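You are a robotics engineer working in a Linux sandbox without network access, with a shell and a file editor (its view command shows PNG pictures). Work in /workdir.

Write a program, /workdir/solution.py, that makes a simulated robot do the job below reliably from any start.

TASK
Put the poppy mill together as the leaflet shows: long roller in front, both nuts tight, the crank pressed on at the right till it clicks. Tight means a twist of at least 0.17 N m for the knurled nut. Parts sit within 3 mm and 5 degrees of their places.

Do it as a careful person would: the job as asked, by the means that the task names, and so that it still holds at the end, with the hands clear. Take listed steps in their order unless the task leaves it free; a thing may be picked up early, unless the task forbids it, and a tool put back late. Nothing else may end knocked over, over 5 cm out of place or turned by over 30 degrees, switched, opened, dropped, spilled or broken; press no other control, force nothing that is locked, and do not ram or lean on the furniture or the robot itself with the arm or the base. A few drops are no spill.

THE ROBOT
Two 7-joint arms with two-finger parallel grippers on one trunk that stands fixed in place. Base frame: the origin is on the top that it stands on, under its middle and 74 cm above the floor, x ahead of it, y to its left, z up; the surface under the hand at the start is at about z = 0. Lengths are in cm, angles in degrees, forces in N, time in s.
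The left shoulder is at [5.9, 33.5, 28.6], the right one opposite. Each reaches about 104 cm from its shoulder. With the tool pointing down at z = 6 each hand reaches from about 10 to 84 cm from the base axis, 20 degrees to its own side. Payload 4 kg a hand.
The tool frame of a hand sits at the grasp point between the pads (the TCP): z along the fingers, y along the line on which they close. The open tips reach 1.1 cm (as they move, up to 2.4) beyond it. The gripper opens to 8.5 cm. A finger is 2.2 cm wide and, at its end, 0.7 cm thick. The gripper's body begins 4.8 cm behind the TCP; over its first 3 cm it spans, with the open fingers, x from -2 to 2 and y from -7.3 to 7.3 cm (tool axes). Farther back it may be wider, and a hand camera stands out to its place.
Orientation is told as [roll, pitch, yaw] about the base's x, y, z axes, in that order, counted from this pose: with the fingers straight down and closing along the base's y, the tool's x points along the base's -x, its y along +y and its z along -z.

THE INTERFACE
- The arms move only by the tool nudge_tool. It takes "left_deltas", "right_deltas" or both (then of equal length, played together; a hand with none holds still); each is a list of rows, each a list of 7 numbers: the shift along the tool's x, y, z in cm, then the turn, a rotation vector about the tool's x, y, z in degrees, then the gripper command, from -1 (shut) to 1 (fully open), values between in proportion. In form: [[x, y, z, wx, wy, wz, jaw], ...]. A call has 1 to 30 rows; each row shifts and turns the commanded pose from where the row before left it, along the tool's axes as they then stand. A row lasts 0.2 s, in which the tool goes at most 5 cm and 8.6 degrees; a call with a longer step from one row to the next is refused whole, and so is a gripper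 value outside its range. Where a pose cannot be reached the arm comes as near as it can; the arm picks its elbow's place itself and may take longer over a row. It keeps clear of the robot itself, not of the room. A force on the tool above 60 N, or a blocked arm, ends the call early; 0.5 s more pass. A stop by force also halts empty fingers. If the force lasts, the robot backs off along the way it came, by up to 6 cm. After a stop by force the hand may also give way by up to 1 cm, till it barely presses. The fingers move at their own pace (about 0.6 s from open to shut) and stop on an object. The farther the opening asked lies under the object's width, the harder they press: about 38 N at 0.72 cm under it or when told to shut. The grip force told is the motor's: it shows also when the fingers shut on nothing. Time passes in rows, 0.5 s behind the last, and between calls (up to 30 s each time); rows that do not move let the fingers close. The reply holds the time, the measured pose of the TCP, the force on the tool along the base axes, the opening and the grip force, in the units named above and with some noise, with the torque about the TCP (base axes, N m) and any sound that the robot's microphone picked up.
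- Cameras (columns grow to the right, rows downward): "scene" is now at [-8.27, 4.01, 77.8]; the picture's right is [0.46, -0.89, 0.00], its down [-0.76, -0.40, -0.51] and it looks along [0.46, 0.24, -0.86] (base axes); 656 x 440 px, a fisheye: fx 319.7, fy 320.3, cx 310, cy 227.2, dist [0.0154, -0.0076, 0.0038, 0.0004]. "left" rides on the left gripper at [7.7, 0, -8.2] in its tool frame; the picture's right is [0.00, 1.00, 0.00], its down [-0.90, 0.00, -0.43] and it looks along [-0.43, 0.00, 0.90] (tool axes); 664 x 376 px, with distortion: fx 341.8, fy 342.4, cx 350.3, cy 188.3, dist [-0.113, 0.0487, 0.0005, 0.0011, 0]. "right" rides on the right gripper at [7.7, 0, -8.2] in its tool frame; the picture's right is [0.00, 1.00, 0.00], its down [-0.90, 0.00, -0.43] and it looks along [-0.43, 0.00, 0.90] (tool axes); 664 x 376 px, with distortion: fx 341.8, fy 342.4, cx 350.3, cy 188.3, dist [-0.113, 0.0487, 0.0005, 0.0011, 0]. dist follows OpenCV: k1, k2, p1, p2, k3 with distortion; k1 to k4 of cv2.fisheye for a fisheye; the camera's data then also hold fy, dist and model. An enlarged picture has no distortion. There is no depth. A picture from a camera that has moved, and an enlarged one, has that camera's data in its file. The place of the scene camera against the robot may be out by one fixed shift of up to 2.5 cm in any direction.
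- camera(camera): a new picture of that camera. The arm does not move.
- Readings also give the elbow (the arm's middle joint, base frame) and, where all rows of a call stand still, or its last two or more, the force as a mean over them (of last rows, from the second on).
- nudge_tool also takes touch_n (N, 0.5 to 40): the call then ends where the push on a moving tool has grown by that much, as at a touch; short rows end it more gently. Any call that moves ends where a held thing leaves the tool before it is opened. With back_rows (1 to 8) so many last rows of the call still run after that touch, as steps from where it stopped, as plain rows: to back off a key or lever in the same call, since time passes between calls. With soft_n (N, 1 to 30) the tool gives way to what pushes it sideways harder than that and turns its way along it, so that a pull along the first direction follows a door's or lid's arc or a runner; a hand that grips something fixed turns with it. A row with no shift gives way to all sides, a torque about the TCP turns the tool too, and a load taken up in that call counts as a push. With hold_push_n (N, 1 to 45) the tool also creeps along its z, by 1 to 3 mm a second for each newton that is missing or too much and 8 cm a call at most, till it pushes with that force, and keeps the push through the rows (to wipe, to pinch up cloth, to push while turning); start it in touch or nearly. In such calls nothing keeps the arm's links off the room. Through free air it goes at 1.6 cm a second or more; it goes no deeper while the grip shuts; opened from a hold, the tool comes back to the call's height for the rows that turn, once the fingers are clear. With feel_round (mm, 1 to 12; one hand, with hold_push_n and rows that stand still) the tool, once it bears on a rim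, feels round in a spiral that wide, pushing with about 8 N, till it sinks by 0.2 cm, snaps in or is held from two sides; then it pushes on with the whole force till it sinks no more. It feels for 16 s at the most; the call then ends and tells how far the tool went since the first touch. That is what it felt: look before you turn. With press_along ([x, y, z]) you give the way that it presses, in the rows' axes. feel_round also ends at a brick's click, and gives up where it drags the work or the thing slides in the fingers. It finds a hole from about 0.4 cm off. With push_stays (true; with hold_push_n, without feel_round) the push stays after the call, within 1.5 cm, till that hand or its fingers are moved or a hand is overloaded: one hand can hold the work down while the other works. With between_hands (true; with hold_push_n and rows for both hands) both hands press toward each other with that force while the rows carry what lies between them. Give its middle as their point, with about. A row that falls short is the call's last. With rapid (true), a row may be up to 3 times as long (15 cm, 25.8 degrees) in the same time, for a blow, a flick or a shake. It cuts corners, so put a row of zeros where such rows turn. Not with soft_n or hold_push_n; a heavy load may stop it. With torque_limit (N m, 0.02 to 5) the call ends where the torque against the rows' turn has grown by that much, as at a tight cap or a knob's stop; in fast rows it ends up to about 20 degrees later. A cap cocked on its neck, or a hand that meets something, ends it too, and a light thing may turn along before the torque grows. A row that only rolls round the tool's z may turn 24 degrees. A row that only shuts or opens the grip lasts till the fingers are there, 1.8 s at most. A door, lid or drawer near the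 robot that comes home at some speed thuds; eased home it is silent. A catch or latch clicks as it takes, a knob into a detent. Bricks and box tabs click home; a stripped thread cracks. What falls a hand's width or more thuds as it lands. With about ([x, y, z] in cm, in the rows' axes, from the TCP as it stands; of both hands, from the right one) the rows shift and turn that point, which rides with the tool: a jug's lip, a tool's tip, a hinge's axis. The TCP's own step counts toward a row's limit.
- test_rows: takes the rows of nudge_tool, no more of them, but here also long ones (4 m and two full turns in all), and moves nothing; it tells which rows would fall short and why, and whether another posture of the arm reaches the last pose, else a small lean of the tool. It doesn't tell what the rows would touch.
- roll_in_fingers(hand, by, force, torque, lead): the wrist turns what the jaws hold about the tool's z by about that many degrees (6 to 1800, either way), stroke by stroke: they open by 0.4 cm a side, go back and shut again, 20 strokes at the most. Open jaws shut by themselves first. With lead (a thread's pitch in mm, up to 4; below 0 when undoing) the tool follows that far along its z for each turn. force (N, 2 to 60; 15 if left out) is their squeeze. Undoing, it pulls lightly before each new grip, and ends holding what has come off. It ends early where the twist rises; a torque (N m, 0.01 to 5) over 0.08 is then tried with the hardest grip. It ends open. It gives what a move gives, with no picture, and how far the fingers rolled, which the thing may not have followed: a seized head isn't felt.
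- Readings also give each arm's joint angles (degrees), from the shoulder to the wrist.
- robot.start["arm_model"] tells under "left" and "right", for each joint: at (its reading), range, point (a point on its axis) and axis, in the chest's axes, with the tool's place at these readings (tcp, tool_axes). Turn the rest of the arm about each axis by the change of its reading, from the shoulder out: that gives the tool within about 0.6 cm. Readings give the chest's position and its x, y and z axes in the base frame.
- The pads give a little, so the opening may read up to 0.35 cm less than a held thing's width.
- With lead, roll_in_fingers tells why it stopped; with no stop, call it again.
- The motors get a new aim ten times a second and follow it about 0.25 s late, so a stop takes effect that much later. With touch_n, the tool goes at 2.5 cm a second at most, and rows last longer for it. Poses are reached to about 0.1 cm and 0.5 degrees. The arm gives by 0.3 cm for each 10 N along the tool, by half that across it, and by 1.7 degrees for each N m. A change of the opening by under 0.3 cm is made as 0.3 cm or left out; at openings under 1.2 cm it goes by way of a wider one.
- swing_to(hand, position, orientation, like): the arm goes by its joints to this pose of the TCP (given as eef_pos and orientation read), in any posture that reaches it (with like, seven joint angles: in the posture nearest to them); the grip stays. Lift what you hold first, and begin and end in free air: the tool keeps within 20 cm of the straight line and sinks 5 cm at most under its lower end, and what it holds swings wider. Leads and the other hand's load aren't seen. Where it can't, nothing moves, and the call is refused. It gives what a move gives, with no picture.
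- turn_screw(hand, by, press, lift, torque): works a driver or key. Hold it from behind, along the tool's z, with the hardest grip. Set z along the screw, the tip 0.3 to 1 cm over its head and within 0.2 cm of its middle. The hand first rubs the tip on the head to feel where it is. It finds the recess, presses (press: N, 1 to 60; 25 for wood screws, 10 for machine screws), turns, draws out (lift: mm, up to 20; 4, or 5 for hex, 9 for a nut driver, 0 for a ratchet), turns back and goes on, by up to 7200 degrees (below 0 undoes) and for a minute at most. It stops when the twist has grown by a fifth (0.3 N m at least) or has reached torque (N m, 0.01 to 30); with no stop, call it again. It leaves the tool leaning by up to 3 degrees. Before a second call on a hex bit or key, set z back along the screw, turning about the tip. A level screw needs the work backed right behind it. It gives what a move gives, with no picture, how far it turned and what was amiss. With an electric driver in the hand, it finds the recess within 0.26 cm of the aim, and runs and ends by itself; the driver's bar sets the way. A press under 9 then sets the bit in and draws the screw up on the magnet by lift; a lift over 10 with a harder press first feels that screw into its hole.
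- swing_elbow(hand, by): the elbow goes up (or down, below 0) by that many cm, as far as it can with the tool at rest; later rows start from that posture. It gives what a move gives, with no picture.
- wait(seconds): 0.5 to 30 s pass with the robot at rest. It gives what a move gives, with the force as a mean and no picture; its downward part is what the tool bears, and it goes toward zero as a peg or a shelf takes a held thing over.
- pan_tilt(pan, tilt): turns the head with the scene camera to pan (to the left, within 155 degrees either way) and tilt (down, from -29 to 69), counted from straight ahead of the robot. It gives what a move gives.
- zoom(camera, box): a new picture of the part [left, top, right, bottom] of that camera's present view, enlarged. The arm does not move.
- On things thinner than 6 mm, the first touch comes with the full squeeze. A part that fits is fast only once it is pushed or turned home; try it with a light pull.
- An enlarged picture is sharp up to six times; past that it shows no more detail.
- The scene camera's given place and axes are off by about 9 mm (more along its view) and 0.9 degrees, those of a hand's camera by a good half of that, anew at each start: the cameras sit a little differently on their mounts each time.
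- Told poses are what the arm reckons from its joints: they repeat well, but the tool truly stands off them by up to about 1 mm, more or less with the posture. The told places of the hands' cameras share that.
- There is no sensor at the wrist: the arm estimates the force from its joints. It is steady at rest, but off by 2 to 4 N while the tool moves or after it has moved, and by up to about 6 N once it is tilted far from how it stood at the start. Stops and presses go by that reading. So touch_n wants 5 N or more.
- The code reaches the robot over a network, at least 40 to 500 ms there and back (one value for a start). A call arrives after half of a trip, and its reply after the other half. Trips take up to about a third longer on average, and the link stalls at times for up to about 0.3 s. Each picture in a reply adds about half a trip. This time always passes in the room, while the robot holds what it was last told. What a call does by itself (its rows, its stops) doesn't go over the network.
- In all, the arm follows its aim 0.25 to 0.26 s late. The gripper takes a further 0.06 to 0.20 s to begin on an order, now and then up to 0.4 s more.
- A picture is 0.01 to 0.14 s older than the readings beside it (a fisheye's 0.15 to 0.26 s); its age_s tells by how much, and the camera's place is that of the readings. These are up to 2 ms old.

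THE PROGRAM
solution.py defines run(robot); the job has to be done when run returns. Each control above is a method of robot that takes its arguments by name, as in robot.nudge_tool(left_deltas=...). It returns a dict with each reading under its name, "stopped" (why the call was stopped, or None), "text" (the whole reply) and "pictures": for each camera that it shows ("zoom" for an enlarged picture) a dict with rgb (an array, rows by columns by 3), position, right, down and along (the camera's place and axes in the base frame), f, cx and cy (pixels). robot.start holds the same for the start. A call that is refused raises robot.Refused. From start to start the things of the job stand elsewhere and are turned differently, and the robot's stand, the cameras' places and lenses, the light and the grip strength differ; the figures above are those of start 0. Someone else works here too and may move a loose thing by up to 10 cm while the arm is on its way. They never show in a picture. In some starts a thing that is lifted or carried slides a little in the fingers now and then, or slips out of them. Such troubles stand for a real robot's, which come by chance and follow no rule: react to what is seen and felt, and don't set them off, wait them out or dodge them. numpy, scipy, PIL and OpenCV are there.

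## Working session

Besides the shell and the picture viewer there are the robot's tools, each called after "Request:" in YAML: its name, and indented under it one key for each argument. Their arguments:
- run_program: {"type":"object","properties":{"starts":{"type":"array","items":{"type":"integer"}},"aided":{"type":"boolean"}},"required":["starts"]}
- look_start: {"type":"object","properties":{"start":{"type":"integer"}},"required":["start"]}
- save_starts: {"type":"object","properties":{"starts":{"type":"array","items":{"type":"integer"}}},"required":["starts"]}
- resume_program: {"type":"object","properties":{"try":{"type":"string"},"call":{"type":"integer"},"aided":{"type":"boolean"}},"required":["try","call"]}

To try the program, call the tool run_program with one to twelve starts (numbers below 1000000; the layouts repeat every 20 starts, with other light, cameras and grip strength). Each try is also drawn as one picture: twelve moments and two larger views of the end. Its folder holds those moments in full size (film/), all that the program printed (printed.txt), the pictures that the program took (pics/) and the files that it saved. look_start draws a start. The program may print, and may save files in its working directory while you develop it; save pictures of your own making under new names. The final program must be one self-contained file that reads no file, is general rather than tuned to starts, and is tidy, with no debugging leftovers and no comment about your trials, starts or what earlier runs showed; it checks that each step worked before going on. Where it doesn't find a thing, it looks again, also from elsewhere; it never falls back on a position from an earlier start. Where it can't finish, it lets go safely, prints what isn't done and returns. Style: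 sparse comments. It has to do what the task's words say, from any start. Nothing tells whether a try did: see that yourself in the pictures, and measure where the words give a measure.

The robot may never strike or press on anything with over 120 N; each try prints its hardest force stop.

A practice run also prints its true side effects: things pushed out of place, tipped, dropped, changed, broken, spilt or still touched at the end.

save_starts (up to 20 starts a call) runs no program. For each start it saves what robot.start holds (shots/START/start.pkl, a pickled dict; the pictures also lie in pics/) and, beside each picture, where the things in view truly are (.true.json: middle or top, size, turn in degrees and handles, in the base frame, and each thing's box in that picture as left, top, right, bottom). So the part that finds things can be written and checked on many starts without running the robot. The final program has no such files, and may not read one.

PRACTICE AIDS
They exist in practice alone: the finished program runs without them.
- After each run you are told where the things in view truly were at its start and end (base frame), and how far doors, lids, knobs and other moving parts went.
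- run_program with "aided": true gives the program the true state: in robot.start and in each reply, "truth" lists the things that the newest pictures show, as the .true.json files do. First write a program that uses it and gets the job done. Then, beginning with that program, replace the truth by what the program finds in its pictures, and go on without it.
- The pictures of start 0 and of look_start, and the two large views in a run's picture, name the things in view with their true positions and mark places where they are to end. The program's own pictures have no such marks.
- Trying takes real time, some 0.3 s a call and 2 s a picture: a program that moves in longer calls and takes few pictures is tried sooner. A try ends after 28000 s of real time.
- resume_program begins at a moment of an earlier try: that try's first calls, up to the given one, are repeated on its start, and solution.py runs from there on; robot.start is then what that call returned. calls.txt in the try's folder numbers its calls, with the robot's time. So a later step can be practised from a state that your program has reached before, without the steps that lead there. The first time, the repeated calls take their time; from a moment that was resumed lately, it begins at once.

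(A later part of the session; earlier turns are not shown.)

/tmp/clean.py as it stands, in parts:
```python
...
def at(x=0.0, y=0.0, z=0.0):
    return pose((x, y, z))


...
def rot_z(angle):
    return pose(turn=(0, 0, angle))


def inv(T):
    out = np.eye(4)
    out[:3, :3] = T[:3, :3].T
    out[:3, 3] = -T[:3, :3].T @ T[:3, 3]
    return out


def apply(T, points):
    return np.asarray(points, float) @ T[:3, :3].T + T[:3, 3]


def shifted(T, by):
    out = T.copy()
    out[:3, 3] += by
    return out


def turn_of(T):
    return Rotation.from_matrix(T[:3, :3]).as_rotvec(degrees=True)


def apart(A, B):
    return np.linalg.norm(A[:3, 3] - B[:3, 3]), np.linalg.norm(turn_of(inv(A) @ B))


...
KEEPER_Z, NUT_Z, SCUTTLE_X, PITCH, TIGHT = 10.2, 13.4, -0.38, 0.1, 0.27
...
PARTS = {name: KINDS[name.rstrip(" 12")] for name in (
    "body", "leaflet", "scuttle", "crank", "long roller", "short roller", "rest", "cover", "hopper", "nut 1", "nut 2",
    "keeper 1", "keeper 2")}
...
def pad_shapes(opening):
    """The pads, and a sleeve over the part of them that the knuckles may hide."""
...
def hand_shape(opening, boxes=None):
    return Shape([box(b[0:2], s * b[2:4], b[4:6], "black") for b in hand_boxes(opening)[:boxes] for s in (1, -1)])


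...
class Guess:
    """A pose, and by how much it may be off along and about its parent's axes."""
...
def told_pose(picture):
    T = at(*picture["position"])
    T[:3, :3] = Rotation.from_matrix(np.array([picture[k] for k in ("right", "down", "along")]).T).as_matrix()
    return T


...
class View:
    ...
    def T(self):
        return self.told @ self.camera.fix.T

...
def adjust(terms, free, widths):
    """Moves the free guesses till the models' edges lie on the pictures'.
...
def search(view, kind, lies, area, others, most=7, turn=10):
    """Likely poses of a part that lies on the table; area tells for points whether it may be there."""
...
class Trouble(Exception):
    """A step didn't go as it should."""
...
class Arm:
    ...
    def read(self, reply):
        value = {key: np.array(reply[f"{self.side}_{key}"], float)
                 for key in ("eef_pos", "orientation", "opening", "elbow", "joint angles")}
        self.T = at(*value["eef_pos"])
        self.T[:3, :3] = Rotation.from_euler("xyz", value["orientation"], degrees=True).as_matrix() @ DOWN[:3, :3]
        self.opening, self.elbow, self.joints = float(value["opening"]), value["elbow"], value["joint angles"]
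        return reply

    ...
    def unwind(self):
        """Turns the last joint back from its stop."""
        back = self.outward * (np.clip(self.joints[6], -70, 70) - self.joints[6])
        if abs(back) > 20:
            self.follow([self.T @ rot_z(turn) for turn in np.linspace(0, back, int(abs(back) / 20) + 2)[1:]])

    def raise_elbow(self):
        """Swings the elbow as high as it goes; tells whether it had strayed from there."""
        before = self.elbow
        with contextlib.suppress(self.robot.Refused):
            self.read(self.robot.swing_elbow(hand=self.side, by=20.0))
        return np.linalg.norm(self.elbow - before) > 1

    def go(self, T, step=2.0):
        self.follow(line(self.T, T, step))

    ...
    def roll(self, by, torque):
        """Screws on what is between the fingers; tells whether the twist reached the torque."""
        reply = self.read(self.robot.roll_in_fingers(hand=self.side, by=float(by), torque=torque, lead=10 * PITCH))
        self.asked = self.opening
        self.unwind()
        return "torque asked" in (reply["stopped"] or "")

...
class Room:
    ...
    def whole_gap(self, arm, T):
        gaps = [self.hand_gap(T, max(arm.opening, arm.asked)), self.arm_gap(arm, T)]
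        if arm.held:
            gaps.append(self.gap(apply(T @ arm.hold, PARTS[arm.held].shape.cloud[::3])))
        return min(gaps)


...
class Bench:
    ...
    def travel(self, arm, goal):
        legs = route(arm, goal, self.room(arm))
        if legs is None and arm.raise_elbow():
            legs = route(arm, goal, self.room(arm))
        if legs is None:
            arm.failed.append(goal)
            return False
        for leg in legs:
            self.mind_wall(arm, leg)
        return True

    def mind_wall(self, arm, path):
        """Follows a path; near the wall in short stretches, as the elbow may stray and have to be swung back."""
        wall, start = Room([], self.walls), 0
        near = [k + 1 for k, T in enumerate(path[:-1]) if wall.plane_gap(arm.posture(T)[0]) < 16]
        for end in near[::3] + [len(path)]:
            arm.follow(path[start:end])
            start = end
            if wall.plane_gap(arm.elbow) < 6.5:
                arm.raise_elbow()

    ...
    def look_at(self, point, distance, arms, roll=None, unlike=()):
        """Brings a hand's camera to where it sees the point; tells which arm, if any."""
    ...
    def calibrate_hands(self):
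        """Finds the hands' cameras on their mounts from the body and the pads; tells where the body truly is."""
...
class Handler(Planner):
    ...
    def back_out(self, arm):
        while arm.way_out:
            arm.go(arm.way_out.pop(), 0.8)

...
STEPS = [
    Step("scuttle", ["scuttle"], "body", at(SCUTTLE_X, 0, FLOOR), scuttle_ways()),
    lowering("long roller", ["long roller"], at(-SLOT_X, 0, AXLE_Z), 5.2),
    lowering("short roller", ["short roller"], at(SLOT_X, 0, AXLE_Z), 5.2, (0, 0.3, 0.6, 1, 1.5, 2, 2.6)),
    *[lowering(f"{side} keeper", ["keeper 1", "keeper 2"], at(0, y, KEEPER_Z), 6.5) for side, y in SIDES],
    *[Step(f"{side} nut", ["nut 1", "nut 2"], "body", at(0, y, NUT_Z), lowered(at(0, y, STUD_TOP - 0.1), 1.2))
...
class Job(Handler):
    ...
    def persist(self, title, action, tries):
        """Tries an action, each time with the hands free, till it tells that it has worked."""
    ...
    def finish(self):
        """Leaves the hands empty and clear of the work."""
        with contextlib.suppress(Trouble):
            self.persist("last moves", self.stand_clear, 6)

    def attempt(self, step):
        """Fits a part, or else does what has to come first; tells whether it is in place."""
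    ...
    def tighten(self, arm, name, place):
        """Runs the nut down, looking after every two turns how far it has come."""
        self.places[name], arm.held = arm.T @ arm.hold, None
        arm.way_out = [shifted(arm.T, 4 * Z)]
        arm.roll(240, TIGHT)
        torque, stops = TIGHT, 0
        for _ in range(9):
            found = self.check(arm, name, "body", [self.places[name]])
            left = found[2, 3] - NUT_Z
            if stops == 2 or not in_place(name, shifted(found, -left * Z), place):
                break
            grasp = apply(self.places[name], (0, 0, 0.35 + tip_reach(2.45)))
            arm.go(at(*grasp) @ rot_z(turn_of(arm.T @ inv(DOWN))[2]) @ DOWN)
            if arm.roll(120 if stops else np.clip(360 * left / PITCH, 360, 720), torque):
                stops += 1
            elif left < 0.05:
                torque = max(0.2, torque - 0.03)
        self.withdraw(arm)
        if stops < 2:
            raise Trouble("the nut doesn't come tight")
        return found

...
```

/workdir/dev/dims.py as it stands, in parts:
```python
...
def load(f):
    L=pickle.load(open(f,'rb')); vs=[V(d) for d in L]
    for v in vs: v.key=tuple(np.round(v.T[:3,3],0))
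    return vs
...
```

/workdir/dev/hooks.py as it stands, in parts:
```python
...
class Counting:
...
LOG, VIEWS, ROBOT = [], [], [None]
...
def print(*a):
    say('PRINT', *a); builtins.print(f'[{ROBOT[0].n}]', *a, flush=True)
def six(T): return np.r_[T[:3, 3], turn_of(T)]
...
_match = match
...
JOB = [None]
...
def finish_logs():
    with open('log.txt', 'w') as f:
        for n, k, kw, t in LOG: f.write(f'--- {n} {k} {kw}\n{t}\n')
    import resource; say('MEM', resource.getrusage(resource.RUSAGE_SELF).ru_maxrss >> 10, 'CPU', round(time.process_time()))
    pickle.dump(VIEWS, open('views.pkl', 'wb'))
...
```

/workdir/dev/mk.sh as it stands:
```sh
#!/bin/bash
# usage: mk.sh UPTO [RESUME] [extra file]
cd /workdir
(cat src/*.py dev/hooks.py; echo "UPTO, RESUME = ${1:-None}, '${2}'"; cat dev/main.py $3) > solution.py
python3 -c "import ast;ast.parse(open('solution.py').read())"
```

```bash
cd /workdir; cat > /tmp/drift.py <<'E'
import glob,re,ast,numpy as np
rows=[]
for f in sorted(glob.glob('runs/*/log.txt')):
    blocks=open(f).read().split('--- ')[1:]
    prev=None
    for b in blocks:
        head=b.split('\n')[0]
        d={}
        for l in b.split('\n')[1:]:
            if ': ' in l:
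                k,v=l.split(': ',1); d[k]=v
        if 'roll_in_fingers' in head and prev:
            side=re.search(r"'hand': '(\w+)'",head).group(1)
            try:
                p0,p1=(np.array(ast.literal_eval(x[side+'_eef_pos'])) for x in (prev,d))
                rows.append((np.linalg.norm((p1-p0)[:2]),(p1-p0)[2],float(d[side+'_opening']),f[5:-8],head[:5],side,d.get('stopped','')[:40],d[side+'_joint angles'],d['fingers rolled'],d['strokes']))
            except KeyError as e: pass
        if 'left_eef_pos' in d: prev=d
rows.sort(key=lambda r:-r[0])
a=np.array([r[:3] for r in rows]); print(len(a)); print(np.percentile(a,[0,1,50,90,99,100],axis=0).round(2))
for r in rows[:14]: print(round(r[0],2),round(r[1],2),*r[2:])
E
python3 /tmp/drift.py
```

```text
1034
[[ 0.   -0.43  0.  ]
 [ 0.   -0.32  3.55]
 [ 0.07 -0.08  3.67]
 [ 0.16  0.01  3.78]
 [ 0.26  0.08  3.81]
 [ 0.68  0.16  3.82]]
0.68 0.07 0.0 028_start205 462 r left the grip shut on nothing [54.2, 37.1, -4.1, 80.4, 3.1, 62.8, 13.2] 450.0 4
0.58 0.0 3.61 041_start501 215 r left  [23.6, 53.4, -61.6, 75.2, 46.3, 77.3, 156.0] 240.0 2
0.55 0.0 3.6 043_start514 219 r left  [37.4, 50.8, -41.1, 64.4, 32.0, 75.3, 105.2] 240.0 2
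0.52 -0.33 3.76 040_start415 377 r left the twist at the wrist rose to the torqu [17.1, 57.6, -82.2, 96.1, 58.2, 81.3, 11.9] 102.0 4
0.44 -0.09 3.72 045_start517 231 r right  [78.3, 39.3, 79.5, 112.4, -42.5, 66.7, -41.1] 240.0 3
0.36 -0.06 3.6 026_start203 208 r right  [76.9, 32.6, 65.6, 109.7, -36.8, 60.1, -175.1] 240.0 2
0.35 0.03 3.6 033_start305 312 r left  [19.9, 33.0, -43.4, 100.0, 26.6, 58.2, 89.6] 720.0 6
0.3 -0.05 3.59 040_start417 192 r right  [63.6, 28.9, 34.4, 100.5, -19.4, 56.7, -141.5] 240.0 2
0.3 -0.05 3.6 028_start200 180 r left  [-4.2, 49.8, -77.4, 100.7, 52.1, 73.2, 168.2] 240.0 2
0.29 -0.2 3.6 028_start212 242 r right  [58.1, 22.6, 41.4, 113.0, -19.2, 50.7, -67.9] 720.0 6
0.26 -0.14 3.6 026_start208 243 r right  [62.2, 24.5, 47.9, 112.5, -22.9, 52.9, -77.2] 720.0 6
0.26 -0.15 3.6 026_start202 254 r left  [25.5, 51.5, -57.7, 75.3, 44.4, 75.8, 156.8] 240.0 2
0.26 -0.05 3.6 032_start214 189 r right  [59.1, 27.7, 27.7, 100.3, -15.8, 55.6, -70.3] 240.0 3
0.25 -0.22 3.6 020_start5 255 r left  [18.0, 32.9, -45.2, 101.7, 28.3, 56.2, 91.4] 720.0 6
```

```bash
cd /workdir; python3 - <<'E'
p='src/d_arm.py'; s=open(p).read()
old='''        reply = self.read(self.robot.roll_in_fingers(hand=self.side, by=float(by), torque=torque, lead=10 * PITCH))
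        self.asked = self.opening
        self.unwind()
'''
new='''        before = self.T
        reply = self.read(self.robot.roll_in_fingers(hand=self.side, by=float(by), torque=torque, lead=10 * PITCH))
        self.asked, self.way_out = self.opening, [shifted(self.T, 4 * Z)]
        if self.opening < 1 or apart(before, self.T)[0] > 1:
            self.failed.append(before)
            raise Trouble("the fingers have come off what they were turning")
        self.unwind()
'''
assert old in s; open(p,'w').write(s.replace(old,new))
p='src/g_job.py'; s=open(p).read()
old='''        arm.way_out = [shifted(arm.T, 4 * Z)]
        arm.roll(240, TIGHT)
'''
assert old in s; open(p,'w').write(s.replace(old,"        arm.roll(240, TIGHT)\n"))
E
cat src/*.py > /tmp/clean.py; python3 dev/tidy.py | head -5; cat dev/main.py; grep -n "roll_in_fingers" -A22 dev/sim.py | head -60
```

```text
once ['run']
attrs never read set()
undefined error
undefined trouble
1987 lines; longest [(126, 1855), (127, 590), (127, 1306), (128, 1495), (129, 313), (129, 314), (129, 341), (131, 1496), (133, 1566), (135, 870), (136, 1858), (141, 755)]


def _wrap(cls, name, before=None, after=None):
    f = getattr(cls, name)
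    def g(self, *a, **k):
        t0 = time.process_time()
        if before: before(self, *a, **k)
        r = f(self, *a, **k)
        if after: after(self, r, time.process_time() - t0, *a, **k)
        return r
    setattr(cls, name, g)
def _plan(self, p, dt, name, *a, **k):
    if 'here' in k: return
    name = p.name if p else name
    if p is None: say('choose', name, 'NONE', k, f'{dt:.1f}s'); return
    A, B = self.places[name] @ p.grip if name in self.places else p.arm.T, p.poses[-1] @ p.grip
    say('choose', name, p.arm.side, 'w', p.width, 'open', p.opening, 'pick', A[:3, 3], f'tilt {tilt_of(A):.0f} roll {p.arm.posture(A)[2]:.0f} play {p.arm.posture(A)[3]:.0f}',
        'put', B[:3, 3], f'tilt {tilt_of(B):.0f} roll {p.arm.posture(B)[2]:.0f} play {p.arm.posture(B)[3]:.0f}', f'{dt:.1f}s')
_wrap(Planner, 'choose', after=_plan)
_wrap(Arm, 'feel', after=lambda s, r, dt, T, *a, **k: say('  feel short', round(r, 2), 'err', six(inv(T) @ s.T), 'F', ROBOT[0].last[s.side + '_ft_force']))
_wrap(Arm, 'set_jaws', after=lambda s, r, dt, o: say('  jaws', o, s.opening, 'F', ROBOT[0].last[s.side + '_ft_force']))
_wrap(Handler, 'sight', before=lambda s, arm, *a: setattr(s, '_h', arm.hold), after=lambda s, r, dt, arm, *a: say('  sight hold', (arm.hold - s._h)[:3, 3], turn_of(arm.hold @ inv(s._h))))
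_wrap(Handler, 'locate', after=lambda s, r, dt, arm, view, anchor: (match(view, PARTS[anchor].shape, r, s.hiders(arm, anchor)), say('  anchor', six(inv(s.places[anchor]) @ r))))
_wrap(Handler, 'check', after=lambda s, r, dt, arm, name, *a: say('CHECK', name, six(r)))
_wrap(Handler, 'make_way', before=lambda s, name, *a: say('MAKE WAY', name))
_wrap(Job, 'attempt', before=lambda s, step: snapshot(s))
_wrap(Job, 'slide_in', after=lambda s, r, dt, arm, t: r or print('caught', arm.held))
_wrap(Arm, 'straighten', before=lambda s: setattr(s, '_e', s.joints), after=lambda s, r, dt: s._e is s.joints or say('  straighten', s.side, s._e, s.joints))
_wrap(Bench, 'find_again', before=lambda s: say('FIND AGAIN'))
_wrap(Arm, 'roll', after=lambda s, r, dt, by, tq: say('  roll', round(by), tq, r, ROBOT[0].last.get('fingers rolled'), 'z', s.T[2, 3]))
_wrap(Arm, 'press', before=lambda s, *a: setattr(s, '_t', s.T), after=lambda s, r, dt, way, f: print('PRESS', r, LOG[-2][2]['hold_push_n'], np.round(LOG[-2][2]['press_along'], 1), 'went', round(way @ (s.T - s._t)[:3, 3], 2)))
_wrap(Bench, 'inspect', before=lambda s, arm, n: setattr(s, '_p', s.places[n]), after=lambda s, r, dt, arm, n: say('  inspect', n, six(s.places[n]), 'moved', np.round(apart(s._p, s.places[n]), 2)))
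_wrap(Bench, 'travel', after=lambda s, r, dt, arm, goal: say('  travel', arm.side, r, goal[:3, 3], 'err', six(inv(goal) @ arm.T), 'elbow off', round(float(np.linalg.norm(arm.elbow - arm.posture(arm.T)[0]))), [round(v) for v in ROBOT[0].last.get(arm.side + '_joint angles', [])[:3]], f'{dt:.1f}s'))
def snapshot(job):
    arms = [{k: v for k, v in a.__dict__.items() if k != 'robot'} for a in job.arms]
    flat = lambda c: dict(T=c.fix.T, table=c.table)
    for a in arms: a['camera'] = flat(a['camera'])
    d = {k: v for k, v in job.__dict__.items() if k not in ('robot', 'arms', 'head', 'trunk') and k[0] != '_'}
    pickle.dump((d, arms, flat(job.head)), open(f'state{ROBOT[0].n}.pkl', 'wb'))
def restore(robot, path):
    d, arms, head = pickle.load(open(path, 'rb'))
    start0 = pickle.load(open(os.path.dirname(path) + '/start.pkl', 'rb'))
    now, robot.start = robot.start, start0
    job = Job(robot); job.__dict__.update(d); job.upset = d.get('handled', job.upset); pickle.dump(start0, open('start.pkl', 'wb'))
    job.head.fix.T, job.head.table = head['T'], head['table']
    for a, s in zip(job.arms, arms):
        c = s.pop('camera'); a.__dict__.update(s); a.camera.fix.T, a.camera.table = c['T'], c['table']
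    return job
_run = run
def run(robot):
    ROBOT[0] = robot = Counting(robot, int(RESUME.split('state')[-1][:-4]) if RESUME else 0)
    try:
        if RESUME:
            job = JOB[0] = restore(robot, '/workdir/runs/' + RESUME)
            try:
                for step in STEPS[len(job.fitted):UPTO]: job.fit(step)
                print('END')
            except Trouble as e: print('TROUBLE', e)
            job.finish()
        else:
            pickle.dump(dict(robot.start), open('start.pkl', 'wb'))
            del STEPS[len(STEPS) if UPTO is None else UPTO:]
            _run(robot)
        snapshot(JOB[0])
    finally: finish_logs()
_wrap(Job, '__init__', before=lambda s, r: JOB.__setitem__(0, s))
_wrap(Job, 'fit', before=lambda s, step: say('==== STEP', step.title))
_wrap(Handler, 'lay_down', before=lambda s, p: print('LAY', p.name, p.poses[-1][:2, 3].round(), [k for k, L in enumerate(PARTS[p.name].on_table) if np.allclose(L[2], p.way.poses[-1][2])]))
_wrap(Arm, 'raise_elbow', before=lambda s: setattr(s, '_e', s.joints), after=lambda s, r, dt: r and say('  raise elbow', s.side, s._e, s.joints))
_mis = misplacement
def misplacement(name, T, place):
    r = _mis(name, T, place)
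    if name == 'nut': say('  NUT SET', (inv(place) @ T)[:3, 3], np.round(r, 2))
    return r
```

```bash
cd /workdir; ls shots | tr '\n' ' '; cat > /tmp/extra.py <<'E'

def run(robot):
    ROBOT[0] = robot = Counting(robot, 324)
    now = robot.start
    robot.start = pickle.load(open('/workdir/shots/15/start.pkl', 'rb'))
    job = JOB[0] = Job(robot)
    for a in job.arms: a.read(now); a.asked = a.opening
    job.arms[1].parked = True
    B = at(29.8, 0)
    job.places = {"body": B, "hopper": at(12.1, 14.1) @ rot_z(0), "rest": at(18.3, -20.8) @ rot_z(-103), "leaflet": at(56.4, -26.6) @ rot_z(-2)}
    names = ["scuttle", "long roller", "short roller", "keeper 1", "keeper 2", "nut 2", "nut 1"]
    for n, step in zip(names, STEPS): job.places[n] = B @ step.place
    job.fitted = names[:-1]; job.walls = [(-1, 0, 0, 70)]
    job.missing = lambda: []
    first = [True]
    def action():
        if first:
            first.clear()
            job.arms[0].roll(360, TIGHT)
            print('roll went well', job.arms[0].T[:3, 3]); return False
        if not hasattr(job, 'cal'):
            print('backed out to', job.arms[0].T[:3, 3]); job.cal = True
            for a in job.arms: a.asked = 8.5
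            job.places["body"] = job.calibrate_hands(); print('body', six(job.places["body"]))
        return job.attempt(STEPS[6])
    try:
        job.persist("right nut", action, 6); print('done', job.fitted)
        job.finish()
    finally: finish_logs()
E
bash dev/mk.sh None "" /tmp/extra.py
```

```text
0 1 10 11 12 13 14 15 16 17 18 19 2 20 21 3 31 4 5 51 6 7 8 9 
```

Request:
resume_program:
  try: "060_start1015"
  call: 324

```text
start 1015: the program crashed; ended at 982 s after 114 calls; force stops 0; side effects: none; picture: runs/063_start1015/film.png
truly, at the start (base frame, cm): meal scuttle middle [16.0, 5.2, 2.5], turned 155.0 degrees; long roller middle [21.5, -23.0, 2.8], turned -13.0 degrees; short roller middle [14.8, -20.0, 2.8], turned -13.0 degrees; axle keeper middle [29.4, 33.1, 1.6], turned -170.0 degrees; axle keeper middle [16.4, 32.9, 1.6], turned 100.0 degrees; seed hopper middle [16.8, 23.6, 4.3], turned 81.0 degrees; hopper cover middle [36.7, -29.4, 1.8], turned -77.0 degrees; knurled nut middle [26.4, 18.3, 0.8], turned 179.0 degrees; knurled nut middle [34.8, 31.2, 0.8], turned 47.0 degrees; mill crank middle [16.6, -36.3, 2.9], turned 178.0 degrees; leaflet middle [56.4, -26.6, 13.3], turned -92.0 degrees; roller rest middle [18.3, -20.8, 1.6], turned -103.0 degrees
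truly, at the end (base frame, cm): meal scuttle middle [28.3, 0.0, 3.7], turned -90.0 degrees; long roller middle [27.9, -1.4, 9.6], turned 0.0 degrees; short roller middle [31.7, -0.1, 9.6], turned -180.0 degrees; axle keeper middle [29.8, 5.8, 11.8], turned 90.0 degrees; axle keeper middle [29.9, -5.7, 11.8], turned -90.0 degrees; seed hopper middle [12.1, 14.1, 4.3], turned 90.0 degrees; hopper cover middle [36.7, -29.4, 1.8], turned -77.0 degrees; knurled nut middle [29.8, 5.7, 14.2], turned 150.0 degrees; knurled nut middle [29.8, -5.7, 14.2], turned -7.0 degrees; mill crank middle [16.6, -36.3, 2.9], turned 178.0 degrees; roller rest middle [18.3, -20.8, 1.6], turned -103.0 degrees; leaflet middle [56.4, -26.6, 13.3], turned -92.0 degrees
[326] roll went well [29.76 -5.79 16.29]
[327] backed out to [29.78 -5.75 20.14]
[438] right nut: the left hand's camera doesn't get to see the mill
[438] Traceback (most recent call last):
  File "solution.py", line 2076, in persist
    try: return _persist(self, *a)
                ~~~~~~~~^^^^^^^^^^
  File "solution.py", line 1810, in persist
    if action():
       ~~~~~~^^
  File "solution.py", line 2179, in action
    return job.attempt(STEPS[6])
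           ~~~~~~~~~~~^^^^^^^^^^
  File "solution.py", line 2087, in g
    if before: before(self, *a, **k)
               ~~~~~~^^^^^^^^^^^^^^^
  File "solution.py", line 2106, in <lambda>
    _wrap(Job, 'attempt', before=lambda s, step: snapshot(s))
                                                 ~~~~~~~~^^^
  File "solution.py", line 2119, in snapshot
    pickle.dump((d, arms, flat(job.head)), open(f'state{ROBOT[0].n}.pkl', 'wb'))
    ~~~~~~~~~~~^^^^^^^^^^^^^^^^^^^^^^^^^^^^^^^^^^^^^^^^^^^^^^^^^^^^^^^^^^^^^^^^^
AttributeError: Can't get local object 'run.<locals>.<lambda>'

Traceback (most recent call last):
  File "solution.py", line 2181, in run
    job.persist("right nut", action, 6); print('done', job.fitted)
    ~~~~~~~~~~~^^^^^^^^^^^^^^^^^^^^^^^^
  File "solution.py", line 2076, in persist
    try: return _persist(self, *a)
                ~~~~~~~~^^^^^^^^^^
  File "solution.py", line 1810, in persist
    if action():
       ~~~~~~^^
  File "solution.py", line 2179, in action
    return job.attempt(STEPS[6])
           ~~~~~~~~~~~^^^^^^^^^^
  File "solution.py", line 2087, in g
    if before: before(self, *a, **k)
               ~~~~~~^^^^^^^^^^^^^^^
  File "solution.py", line 2106, in <lambda>
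    _wrap(Job, 'attempt', before=lambda s, step: snapshot(s))
                                                 ~~~~~~~~^^^
  File "solution.py", line 2119, in snapshot
    pickle.dump((d, arms, flat(job.head)), open(f'state{ROBOT[0].n}.pkl', 'wb'))
    ~~~~~~~~~~~^^^^^^^^^^^^^^^^^^^^^^^^^^^^^^^^^^^^^^^^^^^^^^^^^^^^^^^^^^^^^^^^^
AttributeError: Can't get local object 'run.<locals>.<lambda>'
```

```bash
cd /workdir; cp dev/clean_057.py solution.py; grep -v "match\|NUT SET\|anchor" runs/063_start1015/say.txt | cut -c1-200 | tail -40
```

```text
[326 937s]   roll 360 0.27 True None z 16.29
[326 937s] PRINT roll went well [29.76 -5.79 16.29]
[327 942s] PRINT backed out to [29.78 -5.75 20.14]
[329 943s]   travel left True [30.77  3.8  25.31] err [-0.04 -0.   -0.   -0.1  -0.3  -0.1 ] elbow off 36 [2, 59, -107] 0.1s
[330 943s]   find left body 0.2 [29.58  0.44  0.5   0.64 -2.16  2.96]
[339 948s]   travel left False [33.58  1.06 25.31] err [ -2.03  -3.33   0.04  -0.    -0.   -60.1 ] elbow off 35 [3, 59, -107] 0.3s
[348 951s]   travel left False [33.72  0.04 25.31] err [ -2.97  -3.71   0.04  -0.     0.   -75.1 ] elbow off 35 [3, 59, -107] 0.4s
[357 953s]   travel left False [33.18  2.   25.31] err [ -1.22  -2.73   0.04  -0.    -0.   -45.1 ] elbow off 35 [3, 59, -107] 0.4s
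[366 956s]   travel left False [33.6  -0.97 25.31] err [ -3.98  -3.82   0.04  -0.    -0.   -90.1 ] elbow off 35 [3, 59, -107] 0.5s
[375 959s]   travel left False [30.86 -3.78 25.31] err [  -7.3    -1.84    0.04   -0.     -0.   -150.1 ] elbow off 35 [3, 59, -107] 0.6s
[384 962s]   travel left False [29.84 -3.92 25.31] err [  -7.67   -0.91    0.04   -0.     -0.   -165.1 ] elbow off 35 [3, 59, -107] 0.7s
[393 965s]   travel left False [31.8  -3.38 25.31] err [  -6.7    -2.65    0.04   -0.     -0.   -135.1 ] elbow off 35 [3, 59, -107] 0.6s
[402 968s]   travel left False [28.83 -3.8  25.31] err [ -7.79   0.1    0.04   0.    -0.   179.9 ] elbow off 35 [3, 59, -107] 0.7s
[411 972s]   travel left False [26.02 -1.06 25.31] err [ -5.81   3.42   0.04   0.    -0.   119.9 ] elbow off 35 [3, 59, -107] 0.9s
[420 975s]   travel left False [26.42 -2.   25.31] err [ -6.62   2.82   0.04   0.    -0.   134.9 ] elbow off 35 [3, 59, -107] 0.9s
[429 979s]   travel left False [25.88 -0.04 25.31] err [ -4.87   3.79   0.04   0.    -0.   104.9 ] elbow off 35 [3, 59, -107] 1.0s
[438 982s]   travel left False [27.06 -2.8  25.31] err [ -7.25   2.02   0.04   0.    -0.   149.9 ] elbow off 35 [3, 59, -107] 0.9s
[438 982s] PRINT right nut: the left hand's camera doesn't get to see the mill
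[438 982s] PRINT Traceback (most recent call last):
  File "solution.py", line 2076, in persist
    try: return _persist(self, *a)
                ~~~~~~~~^^^^^^^^^^
  File "solution.py", line 1810, in persist
    if action():
       ~~~~~~^^
  File "solution.py", line 2179, in action
    return job.attempt(STEPS[6])
           ~~~~~~~~~~~^^^^^^^^^^
  File "solution.py", line 2087, in g
    if before: before(self, *a, **k)
               ~~~~~~^^^^^^^^^^^^^^^
  File "solution.py", line 2106, in <lambda>
    _wrap(Job, 'attempt', before=lambda s, step: snapshot(s))
                                                 ~~~~~~~~^^^
  File "solution.py", line 2119, in snapshot
    pickle.dump((d, arms, flat(job.head)), open(f'state{ROBOT[0].n}.pkl', 'wb'))
    ~~~~~~~~~~~^^^^^^^^^^^^^^^^^^^^^^^^^^^^^^^^^^^^^^^^^^^^^^^^^^^^^^^^^^^^^^^^^
AttributeError: Can't get local object 'run.<locals>.<lambda>'

[438 982s] MEM 120 CPU 12
```

```bash
cd /workdir; python3 - <<'E'
s=open('runs/063_start1015/log.txt').read().split('--- ')[1:]
for b in s[:16]:
    L=b.split('\n')
    print(L[0][:120], '|', ' | '.join(l[:260] for l in L[1:] if l.startswith(('left_eef','left_joint','left_elbow','stopped','rows','row','fall','elbow','note','another','swing')) or 'short' in l or 'posture' in l))
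print(set(b.split('\n')[0].split()[1] for b in s))
E
sed -n 1,20p runs/063_start1015/calls.txt | head -0; sed -n 324,345p runs/063_start1015/calls.txt | tr '\n' ';'; grep -h "elbow off" runs/0[345]*/say.txt | grep "True" | sed 's/.*elbow off \([0-9]*\).*/\1/' | sort -n | uniq -c | awk '{printf "%s:%s ",$2,$1}'
```

```text
325 roll_in_fingers {'hand': 'left', 'by': 360.0, 'torque': 0.27, 'lead': 1.0} | left_eef_pos: [29.77, -5.75, 16.23] | left_joint angles: [19.6, 47.4, -68.5, 96.2, 46.8, 69.8, 167.6] | left_elbow: [35.1, 23.6, 57.5] | stopped: the twist at the wrist rose to the torque asked for
326 nudge_tool {} | left_eef_pos: [29.76, -5.79, 16.29] | left_joint angles: [60.3, 28.1, 3.2, 97.8, -2.2, 53.9, 112.9] | left_elbow: [16.3, 16.0, 65.69]
327 nudge_tool {} | left_eef_pos: [29.78, -5.75, 20.14] | left_joint angles: [21.1, 40.4, -63.4, 92.8, 37.9, 70.7, 175.1] | left_elbow: [31.41, 24.2, 61.0]
329 nudge_tool {} | left_eef_pos: [30.76, 3.76, 25.31] | left_joint angles: [2.3, 58.7, -106.9, 100.2, 56.0, 98.5, 175.0] | left_elbow: [41.71, 32.9, 50.99]
331 test_rows {} | left hand would fall short: row 3, 4, 5, 6, 7, 8, 9 (row 3: joint 6, 7 at its end (1 is at the shoulder); short by 0.5 cm and 6.0 degrees; another posture of the arm reaches the last pose)
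332 test_rows {} | left hand would fall short: row 3, 4, 5, 6, 7, 8, 9 (row 3: joint 6, 7 at its end (1 is at the shoulder); short by 0.5 cm and 6.0 degrees; another posture of the arm reaches the last pose)
333 test_rows {} | left hand would fall short: row 3, 4, 5, 6, 7, 8, 9 (row 3: joint 6, 7 at its end (1 is at the shoulder); short by 0.5 cm and 6.0 degrees; another posture of the arm reaches the last pose)
334 test_rows {} | left hand would fall short: row 3, 4, 5, 6, 7, 8, 9 (row 3: joint 6, 7 at its end (1 is at the shoulder); short by 0.5 cm and 6.0 degrees; another posture of the arm reaches the last pose)
335 test_rows {} | left hand would fall short: row 4, 5, 6, 7, 8, 9, 10, 11 (row 4: joint 6, 7 at its end (1 is at the shoulder); short by 0.4 cm and 6.0 degrees; another posture of the arm reaches the last pose)
336 test_rows {} | left hand would fall short: row 5, 6, 7, 8, 9, 10, 11, 12, 13 (row 5: joint 6, 7 at its end (1 is at the shoulder); short by 0.5 cm and 6.0 degrees; another posture of the arm reaches the last pose)
337 test_rows {} | left hand would fall short: row 5, 6, 7, 8, 9, 10, 11, 12, 13, 14, 15 (row 5: joint 6, 7 at its end (1 is at the shoulder); short by 2.4 cm and 0.0 degrees; another posture of the arm reaches the last pose)
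338 test_rows {} | left hand would fall short: row 5, 6, 7, 8, 9, 10, 11, 12, 13, 14, 15, 16, 17 (row 5: joint 6, 7 at its end (1 is at the shoulder); short by 2.7 cm and 0.0 degrees; another posture of the arm reaches the last pose)
339 swing_elbow {'hand': 'left', 'by': 20.0} | left_eef_pos: [30.75, 3.75, 25.27] | left_joint angles: [2.6, 58.7, -106.6, 99.9, 55.9, 98.6, 175.0] | left_elbow: [41.59, 32.8, 51.0]
340 test_rows {} | left hand would fall short: row 3, 4, 5, 6, 7, 8, 9, 10, 11 (row 3: joint 6, 7 at its end (1 is at the shoulder); short by 0.5 cm and 7.0 degrees; another posture of the arm reaches the last pose)
341 test_rows {} | left hand would fall short: row 3, 4, 5, 6, 7, 8, 9, 10, 11 (row 3: joint 6, 7 at its end (1 is at the shoulder); short by 0.5 cm and 7.0 degrees; another posture of the arm reaches the last pose)
342 test_rows {} | left hand would fall short: row 3, 4, 5, 6, 7, 8, 9, 10, 11 (row 3: joint 6, 7 at its end (1 is at the shoulder); short by 0.5 cm and 7.0 degrees; another posture of the arm reaches the last pose)
{'roll_in_fingers', 'swing_elbow', 'test_rows', 'nudge_tool'}
324 920.0 s nudge_tool;325 934.8 s roll_in_fingers;326 936.6 s nudge_tool;327 941.5 s nudge_tool;328 941.8 s test_rows;329 943.3 s nudge_tool;330 943.5 s zoom;331 945.4 s test_rows;332 945.6 s test_rows;333 945.8 s test_rows;334 946.0 s test_rows;335 946.2 s test_rows;336 946.4 s test_rows;337 946.6 s test_rows;338 946.9 s test_rows;339 947.8 s swing_elbow;340 948.1 s test_rows;341 948.3 s test_rows;342 948.5 s test_rows;343 948.7 s test_rows;344 948.9 s test_rows;345 949.2 s test_rows;0:244 1:458 2:444 3:360 4:300 5:263 6:273 7:221 8:197 9:164 10:162 11:143 12:110 13:95 14:78 15:76 16:67 17:40 18:44 19:38 20:32 21:32 22:21 23:11 24:8 25:10 26:5 27:6 28:2 29:4 30:2 31:1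 32:3 33:1 34:2 35:1 36:1 37:1 38:2 42:1 43:2 45:1 
```

```bash
cd /workdir; python3 - <<'E'
p='src/d_arm.py'; s=open(p).read()
old=s[s.index("        self.asked, self.way_out = self.opening, [shifted(self.T, 4 * Z)]\n"):s.index('        return "torque asked"')]
new='''        self.asked, self.way_out = self.opening, []
        if self.opening < 1 or apart(before, self.T)[0] > 1:
            self.failed.append(before)
            self.go(shifted(self.T, 4 * Z))
            self.unwind()
            raise Trouble("the fingers have come off what they were turning")
        self.unwind()
        self.way_out = [shifted(self.T, 4 * Z)]
'''
s=s.replace(old,new)
old=s[s.index("    def raise_elbow(self):"):s.index("    def go(self, T")]
new='''    def raise_elbow(self):
        with contextlib.suppress(self.robot.Refused):
            self.read(self.robot.swing_elbow(hand=self.side, by=20.0))

'''
s=s.replace(old,new)
open(p,'w').write(s)
p='src/e_bench.py'; s=open(p).read()
s=s.replace("        if legs is None and arm.raise_elbow():\n","        if legs is None and self.loosen(arm):\n")
old="    def mind_wall(self, arm, path):"
new='''    def loosen(self, arm):
        """Takes the last joint off its stop if there is room, and the elbow up; tells whether either had strayed."""
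        room, T, elbow = self.room(arm), arm.T, arm.elbow
        if abs(arm.joints[6]) > 165 and all(room.whole_gap(arm, T @ rot_z(turn)) > 0.5 for turn in range(0, 360, 15)):
            arm.unwind()
        arm.raise_elbow()
        return apart(T, arm.T)[1] > 10 or np.linalg.norm(arm.elbow - elbow) > 1

'''+old
s=s.replace(old,new); open(p,'w').write(s)
E
cat src/*.py > /tmp/clean.py; diff /tmp/clean.py dev/clean_057.py
sed -i "s/^_wrap(Arm, 'raise_elbow'.*/_wrap(Bench, 'loosen', before=lambda s, arm: setattr(s, '_e', arm.joints), after=lambda s, r, dt, arm: r and say('  loosen', arm.side, s._e, arm.joints))/" dev/main.py
ls runs/060_start1015/pics | grep png | head -22 | tr '\n' ' '
cat > /tmp/extra.py <<'E'

def stored(f):
    import json
    j = json.load(open(f[:-3] + 'json')); j['rgb'] = cv2.imread(f)[:, :, ::-1].copy(); return j
def setup(robot, n):
    import glob
    ROBOT[0] = robot = Counting(robot, n)
    now = robot.start
    robot.start = pickle.load(open('/workdir/shots/15/start.pkl', 'rb'))
    job = JOB[0] = Job(robot)
    fs = sorted(glob.glob('/workdir/runs/060_start1015/pics/*_zoom.png'))
    B = at(29.8, 0)
    for arm, files in zip(job.arms, (fs[6:10], fs[10:14])):
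        terms, pt, guess = [], [], Guess(B, (1, 1, 0.05, 0.01, 0.01, 8))
        for f in files:
            shot = stored(f); T = told_pose(shot) @ inv(arm.mount); view = View(shot, arm.camera, T)
            pads, sleeves = pad_shapes(8.52)
            terms.append((view, PARTS["body"].shape, guess, False, [(hand_shape(8.5, 6), T)]))
            pt.append((view, pads, Guess(np.eye(4), np.ones(6)), True, [(sleeves, T)]))
            adjust(terms, [guess, arm.camera.fix], (0.5, 0.25, 0.12))
        adjust(terms + pt, [guess, arm.camera.fix], (0.1, 0.06, 0.04))
        print('cal', six(guess.T), six(arm.camera.fix.T), [round(_match(t[0], t[1], guess.T, t[4]).score, 2) for t in terms])
        arm.read(now); arm.asked = arm.opening
    B = at(*guess.T[:2, 3]) @ rot_z(turn_of(guess.T)[2])
    job.arms[1].parked = True
    job.places = {"body": B, "hopper": at(12.1, 14.1) @ rot_z(0), "rest": at(18.3, -20.8) @ rot_z(-103), "leaflet": at(56.4, -26.6) @ rot_z(-2)}
    names = ["scuttle", "long roller", "short roller", "keeper 1", "keeper 2", "nut 2", "nut 1"]
    for k, step in zip(names, STEPS): job.places[k] = B @ step.place
    job.fitted = names[:-1]; job.walls = [(-1, 0, 0, 70)]
    Job.missing = lambda s: []
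    return robot, job, now
def run(robot):
    stuck = robot.start["left_opening"] > 1
    robot, job, now = setup(robot, 324 if stuck else 325)
    arm, first = job.arms[0], [True]
    def action():
        if first and stuck:
            first.clear()
            keep, Arm.unwind = Arm.unwind, lambda s: None
            arm.roll(360, TIGHT); job.back_out(arm); Arm.unwind = keep
            arm.go(shifted(arm.T, (1, 9.5, 5.1)))
            print('wound', arm.joints, arm.elbow)
            print('travel', job.look_at(apply(job.places["body"], (0, 0, 9)), 27, [arm], 200), arm.joints)
        elif first:
            first.clear()
            arm.T = shifted(arm.T, (-1.8, -1.8, 0)); robot.roll_in_fingers = lambda **k: now
            try: arm.roll(360, TIGHT)
            finally: del robot.roll_in_fingers; print('after', arm.T[:3, 3], arm.joints)
        return job.attempt(STEPS[6])
    try:
        job.persist("right nut", action, 6); print('done', job.fitted)
        job.finish()
    finally: finish_logs()
E
bash dev/mk.sh None "" /tmp/extra.py
```

```text
848a849,850
>         """Swings the elbow as high as it goes; tells whether it had strayed from there."""
>         before = self.elbow
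850a853
>         return np.linalg.norm(self.elbow - before) > 1
873d875
<         before = self.T
875,880c877
<         self.asked, self.way_out = self.opening, []
<         if self.opening < 1 or apart(before, self.T)[0] > 1:
<             self.failed.append(before)
<             self.go(shifted(self.T, 4 * Z))
<             self.unwind()
<             raise Trouble("the fingers have come off what they were turning")
---
>         self.asked = self.opening
882d878
<         self.way_out = [shifted(self.T, 4 * Z)]
1052c1048
<         if legs is None and self.loosen(arm):
---
>         if legs is None and arm.raise_elbow():
1061,1068d1056
<     def loosen(self, arm):
<         """Takes the last joint off its stop if there is room, and the elbow up; tells whether either had strayed."""
<         room, T, elbow = self.room(arm), arm.T, arm.elbow
<         if abs(arm.joints[6]) > 165 and all(room.whole_gap(arm, T @ rot_z(turn)) > 0.5 for turn in range(0, 360, 15)):
<             arm.unwind()
<         arm.raise_elbow()
<         return apart(T, arm.T)[1] > 10 or np.linalg.norm(arm.elbow - elbow) > 1
< 
1936a1925
>         arm.way_out = [shifted(arm.T, 4 * Z)]
000_left.png 000_right.png 000_scene.png 007_scene.png 008_zoom.png 009_zoom.png 010_zoom.png 011_zoom.png 012_zoom.png 013_zoom.png 020_zoom.png 023_zoom.png 027_zoom.png 031_zoom.png 039_zoom.png 042_zoom.png 046_zoom.png 050_zoom.png 059_zoom.png 062_zoom.png 069_zoom.png 081_zoom.png 
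```

Request:
resume_program:
  try: "060_start1015"
  call: 324

```text
start 1015: the program ran to its end; ended at 1032 s after 26 calls; force stops 0; side effects: none; picture: runs/064_start1015/film.png
truly, at the start (base frame, cm): meal scuttle middle [16.0, 5.2, 2.5], turned 155.0 degrees; long roller middle [21.5, -23.0, 2.8], turned -13.0 degrees; short roller middle [14.8, -20.0, 2.8], turned -13.0 degrees; axle keeper middle [29.4, 33.1, 1.6], turned -170.0 degrees; axle keeper middle [16.4, 32.9, 1.6], turned 100.0 degrees; seed hopper middle [16.8, 23.6, 4.3], turned 81.0 degrees; hopper cover middle [36.7, -29.4, 1.8], turned -77.0 degrees; knurled nut middle [26.4, 18.3, 0.8], turned 179.0 degrees; knurled nut middle [34.8, 31.2, 0.8], turned 47.0 degrees; mill crank middle [16.6, -36.3, 2.9], turned 178.0 degrees; leaflet middle [56.4, -26.6, 13.3], turned -92.0 degrees; roller rest middle [18.3, -20.8, 1.6], turned -103.0 degrees
truly, at the end (base frame, cm): meal scuttle middle [28.3, 0.0, 3.7], turned -90.0 degrees; long roller middle [27.9, -1.4, 9.6], turned 0.0 degrees; short roller middle [31.7, -0.1, 9.6], turned -180.0 degrees; axle keeper middle [29.8, 5.8, 11.8], turned 90.0 degrees; axle keeper middle [29.9, -5.7, 11.8], turned -90.0 degrees; seed hopper middle [12.1, 14.1, 4.3], turned 90.0 degrees; hopper cover middle [36.7, -29.4, 1.8], turned -77.0 degrees; knurled nut middle [29.8, 5.7, 14.2], turned 150.0 degrees; knurled nut middle [29.8, -5.7, 14.2], turned -13.0 degrees; mill crank middle [16.6, -36.3, 2.9], turned 178.0 degrees
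[324] cal [29.8  -0.04 -0.07 -0.   -0.    0.08] [ 0.2   0.02  0.65 -0.32  0.41 -0.11] [0.86, 0.85, 0.85, 0.85]
[324] cal [29.79 -0.04 -0.03 -0.   -0.    0.21] [ 0.21  0.41  0.82 -0.44  0.13 -0.65] [0.84, 0.84, 0.84, 0.84]
[327] wound [  0.3  49.2 -95.9 100.3  49.2  88.5  18.8] [37.39 34.1  56.57]
[329] travel <<run_path>.Arm object at 0x7ff3968d1d30> [ 13.9  43.5 -78.8  88.7  42.8  83.4 -19.8]
[348] done ['scuttle', 'long roller', 'short roller', 'keeper 1', 'keeper 2', 'nut 2', 'nut 1']
```

Request:
resume_program:
  try: "060_start1015"
  call: 325

```text
start 1015: the program ran to its end; ended at 1042 s after 22 calls; force stops 0; side effects: none; picture: runs/065_start1015/film.png
truly, at the start (base frame, cm): meal scuttle middle [16.0, 5.2, 2.5], turned 155.0 degrees; long roller middle [21.5, -23.0, 2.8], turned -13.0 degrees; short roller middle [14.8, -20.0, 2.8], turned -13.0 degrees; axle keeper middle [29.4, 33.1, 1.6], turned -170.0 degrees; axle keeper middle [16.4, 32.9, 1.6], turned 100.0 degrees; seed hopper middle [16.8, 23.6, 4.3], turned 81.0 degrees; hopper cover middle [36.7, -29.4, 1.8], turned -77.0 degrees; knurled nut middle [26.4, 18.3, 0.8], turned 179.0 degrees; knurled nut middle [34.8, 31.2, 0.8], turned 47.0 degrees; mill crank middle [16.6, -36.3, 2.9], turned 178.0 degrees; leaflet middle [56.4, -26.6, 13.3], turned -92.0 degrees; roller rest middle [18.3, -20.8, 1.6], turned -103.0 degrees
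truly, at the end (base frame, cm): meal scuttle middle [28.3, 0.0, 3.7], turned -90.0 degrees; long roller middle [27.9, -1.4, 9.6], turned 0.0 degrees; short roller middle [31.7, -0.1, 9.6], turned -180.0 degrees; axle keeper middle [29.8, 5.8, 11.8], turned 90.0 degrees; axle keeper middle [29.9, -5.7, 11.8], turned -90.0 degrees; seed hopper middle [12.1, 14.1, 4.3], turned 90.0 degrees; hopper cover middle [36.7, -29.4, 1.8], turned -77.0 degrees; knurled nut middle [29.8, 5.7, 14.2], turned 150.0 degrees; knurled nut middle [29.8, -5.7, 14.2], turned -12.0 degrees; mill crank middle [16.6, -36.3, 2.9], turned 178.0 degrees
[325] cal [29.8  -0.04 -0.07 -0.   -0.    0.08] [ 0.2   0.02  0.65 -0.32  0.41 -0.11] [0.86, 0.85, 0.85, 0.85]
[325] cal [29.79 -0.04 -0.03 -0.   -0.    0.21] [ 0.21  0.41  0.82 -0.44  0.13 -0.65] [0.84, 0.84, 0.84, 0.84]
[326] after [31.55 -3.96 19.84] [ 14.2  48.1 -76.2  93.4  47.3  77.6   5.6]
[326] right nut: the fingers have come off what they were turning
[345] done ['scuttle', 'long roller', 'short roller', 'keeper 1', 'keeper 2', 'nut 2', 'nut 1']
```

```bash
cd /workdir; cp dev/clean_057.py solution.py; for r in 064 065; do grep -v "match\|NUT SET\|anchor\|PRINT" runs/${r}_start1015/say.txt | cut -c1-170 | tail -22; echo; done
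```

```text
[325 955s]   roll 360 0.27 True 112.0 z 15.83
[329 962s]   travel left True [30.85 -3.82 25.31] err [ 0.03  0.09 -0.02 -0.   -0.2   0.  ] elbow off 22 [14, 44, -79] 0.1s
[329 962s] choose nut 1 right w 2.45 open 4.65 pick [29.81 -5.74 16.19] tilt 0 roll 229 play 39 put [29.81 -5.74 16.19] tilt 0 roll 229 play 39 2.1s
[331 970s]   travel left True [32.85 59.88 41.05] err [ 0.1   0.05  0.14 -0.1  -0.2  -0.04] elbow off 17 [-95, 29, -87] 0.1s
[332 974s]   straighten left [-95.1  29.1 -86.9  75.9  29.4 100.9 -11.4] [-48.    9.6  -3.5  77.3   0.5  93.6  18.3]
[334 979s]   travel right True [29.81 -5.74 24.19] err [-0.01 -0.   -0.01 -0.2  -0.    0.11] elbow off 6 [20, 15, -35] 0.1s
[335 979s]   inspect nut 1 [29.81 -5.71 13.4  -0.02 -0.05  2.5 ] moved [0.04 2.28]
[338 985s]   feel short 0.03 err [ 0.08 -0.02 -0.03 -0.08 -0.15 -0.2 ] F [-1.1, 0.3, 0.0]
[339 987s]   jaws 0.0 2.49 F [-0.1, 1.1, 1.7]
[340 999s]   roll 240 0.27 True 15.0 z 16.2
[341 999s] CHECK nut 1 [ 0.03 -5.7  13.39 -0.31  0.26  2.75]
[343 1012s]   roll 360 0.27 True 1.0 z 16.23
[344 1012s] CHECK nut 1 [ 0.   -5.69 13.37 -0.35  0.47  2.82]
[346 1024s]   roll 120 0.27 True 1.0 z 16.22
[347 1024s] CHECK nut 1 [ 0.   -5.69 13.36 -0.22  0.32  2.96]
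[350 1032s]   travel right True [ 32.85 -59.86  41.05] err [-0.18 -0.14  0.11 -0.3  -0.1  -0.37] elbow off 1 [-30, 9, 18] 0.1s
[350 1032s] MEM 144 CPU 6

[326 971s] choose nut 1 right w 2.45 open 4.65 pick [29.81 -5.74 16.19] tilt 0 roll 229 play 39 put [29.81 -5.74 16.19] tilt 0 roll 229 play 39 1.8s
[328 978s]   travel left True [32.85 59.88 41.05] err [-0.01 -0.09  0.07 -0.2   0.2  -0.  ] elbow off 18 [-96, 30, -89] 0.1s
[329 983s]   straighten left [-95.8  30.1 -89.   76.   30.5 101.4  16.6] [-47.8   9.5  -2.9  77.3   0.2  93.5  47.7]
[331 988s]   travel right True [29.81 -5.74 24.19] err [ 0.02  0.03 -0.09 -0.1  -0.1   0.11] elbow off 6 [20, 15, -35] 0.1s
[332 988s]   inspect nut 1 [29.83 -5.73 13.4  -0.02 -0.06  1.85] moved [0.02 1.64]
[335 993s]   feel short 0.08 err [ 0.01  0.05 -0.08  0.32  0.24 -0.15] F [-0.4, 0.2, 0.0]
[336 995s]   jaws 0.0 2.49 F [1.4, 1.2, 1.3]
[337 1008s]   roll 240 0.27 True 2.0 z 16.29
[338 1008s] CHECK nut 1 [ 0.02 -5.69 13.38 -0.13  0.18  1.24]
[340 1021s]   roll 360 0.27 True 1.0 z 16.28
[341 1021s] CHECK nut 1 [ 0.01 -5.69 13.37 -0.12  0.33  0.81]
[343 1034s]   roll 120 0.27 True 1.0 z 16.27
[344 1034s] CHECK nut 1 [-0.   -5.69 13.36 -0.19  0.41  1.05]
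[347 1042s]   travel right True [ 32.85 -59.86  41.05] err [ 0.17  0.16  0.05 -0.1   0.1   0.12] elbow off 1 [-31, 9, 18] 0.1s
[347 1042s] MEM 143 CPU 6
```

```bash
cd /workdir; python3 - <<'E'
s=open('/tmp/extra.py').read()
s=s[:s.index('def run(robot):')]+'''def run(robot):
    robot, job, now = setup(robot, 329)
    arm = job.arms[0]
    try:
        print('wound', arm.joints, arm.elbow)
        print('travel', bool(job.look_at(apply(job.places["body"], (0, 0, 9)), 27, [arm], 200)), arm.joints, arm.elbow)
        job.finish(); print([a.parked for a in job.arms])
    finally: finish_logs()
'''
open('/tmp/extra2.py','w').write(s)
E
bash dev/mk.sh None "" /tmp/extra2.py
```

```text
(no output)
```

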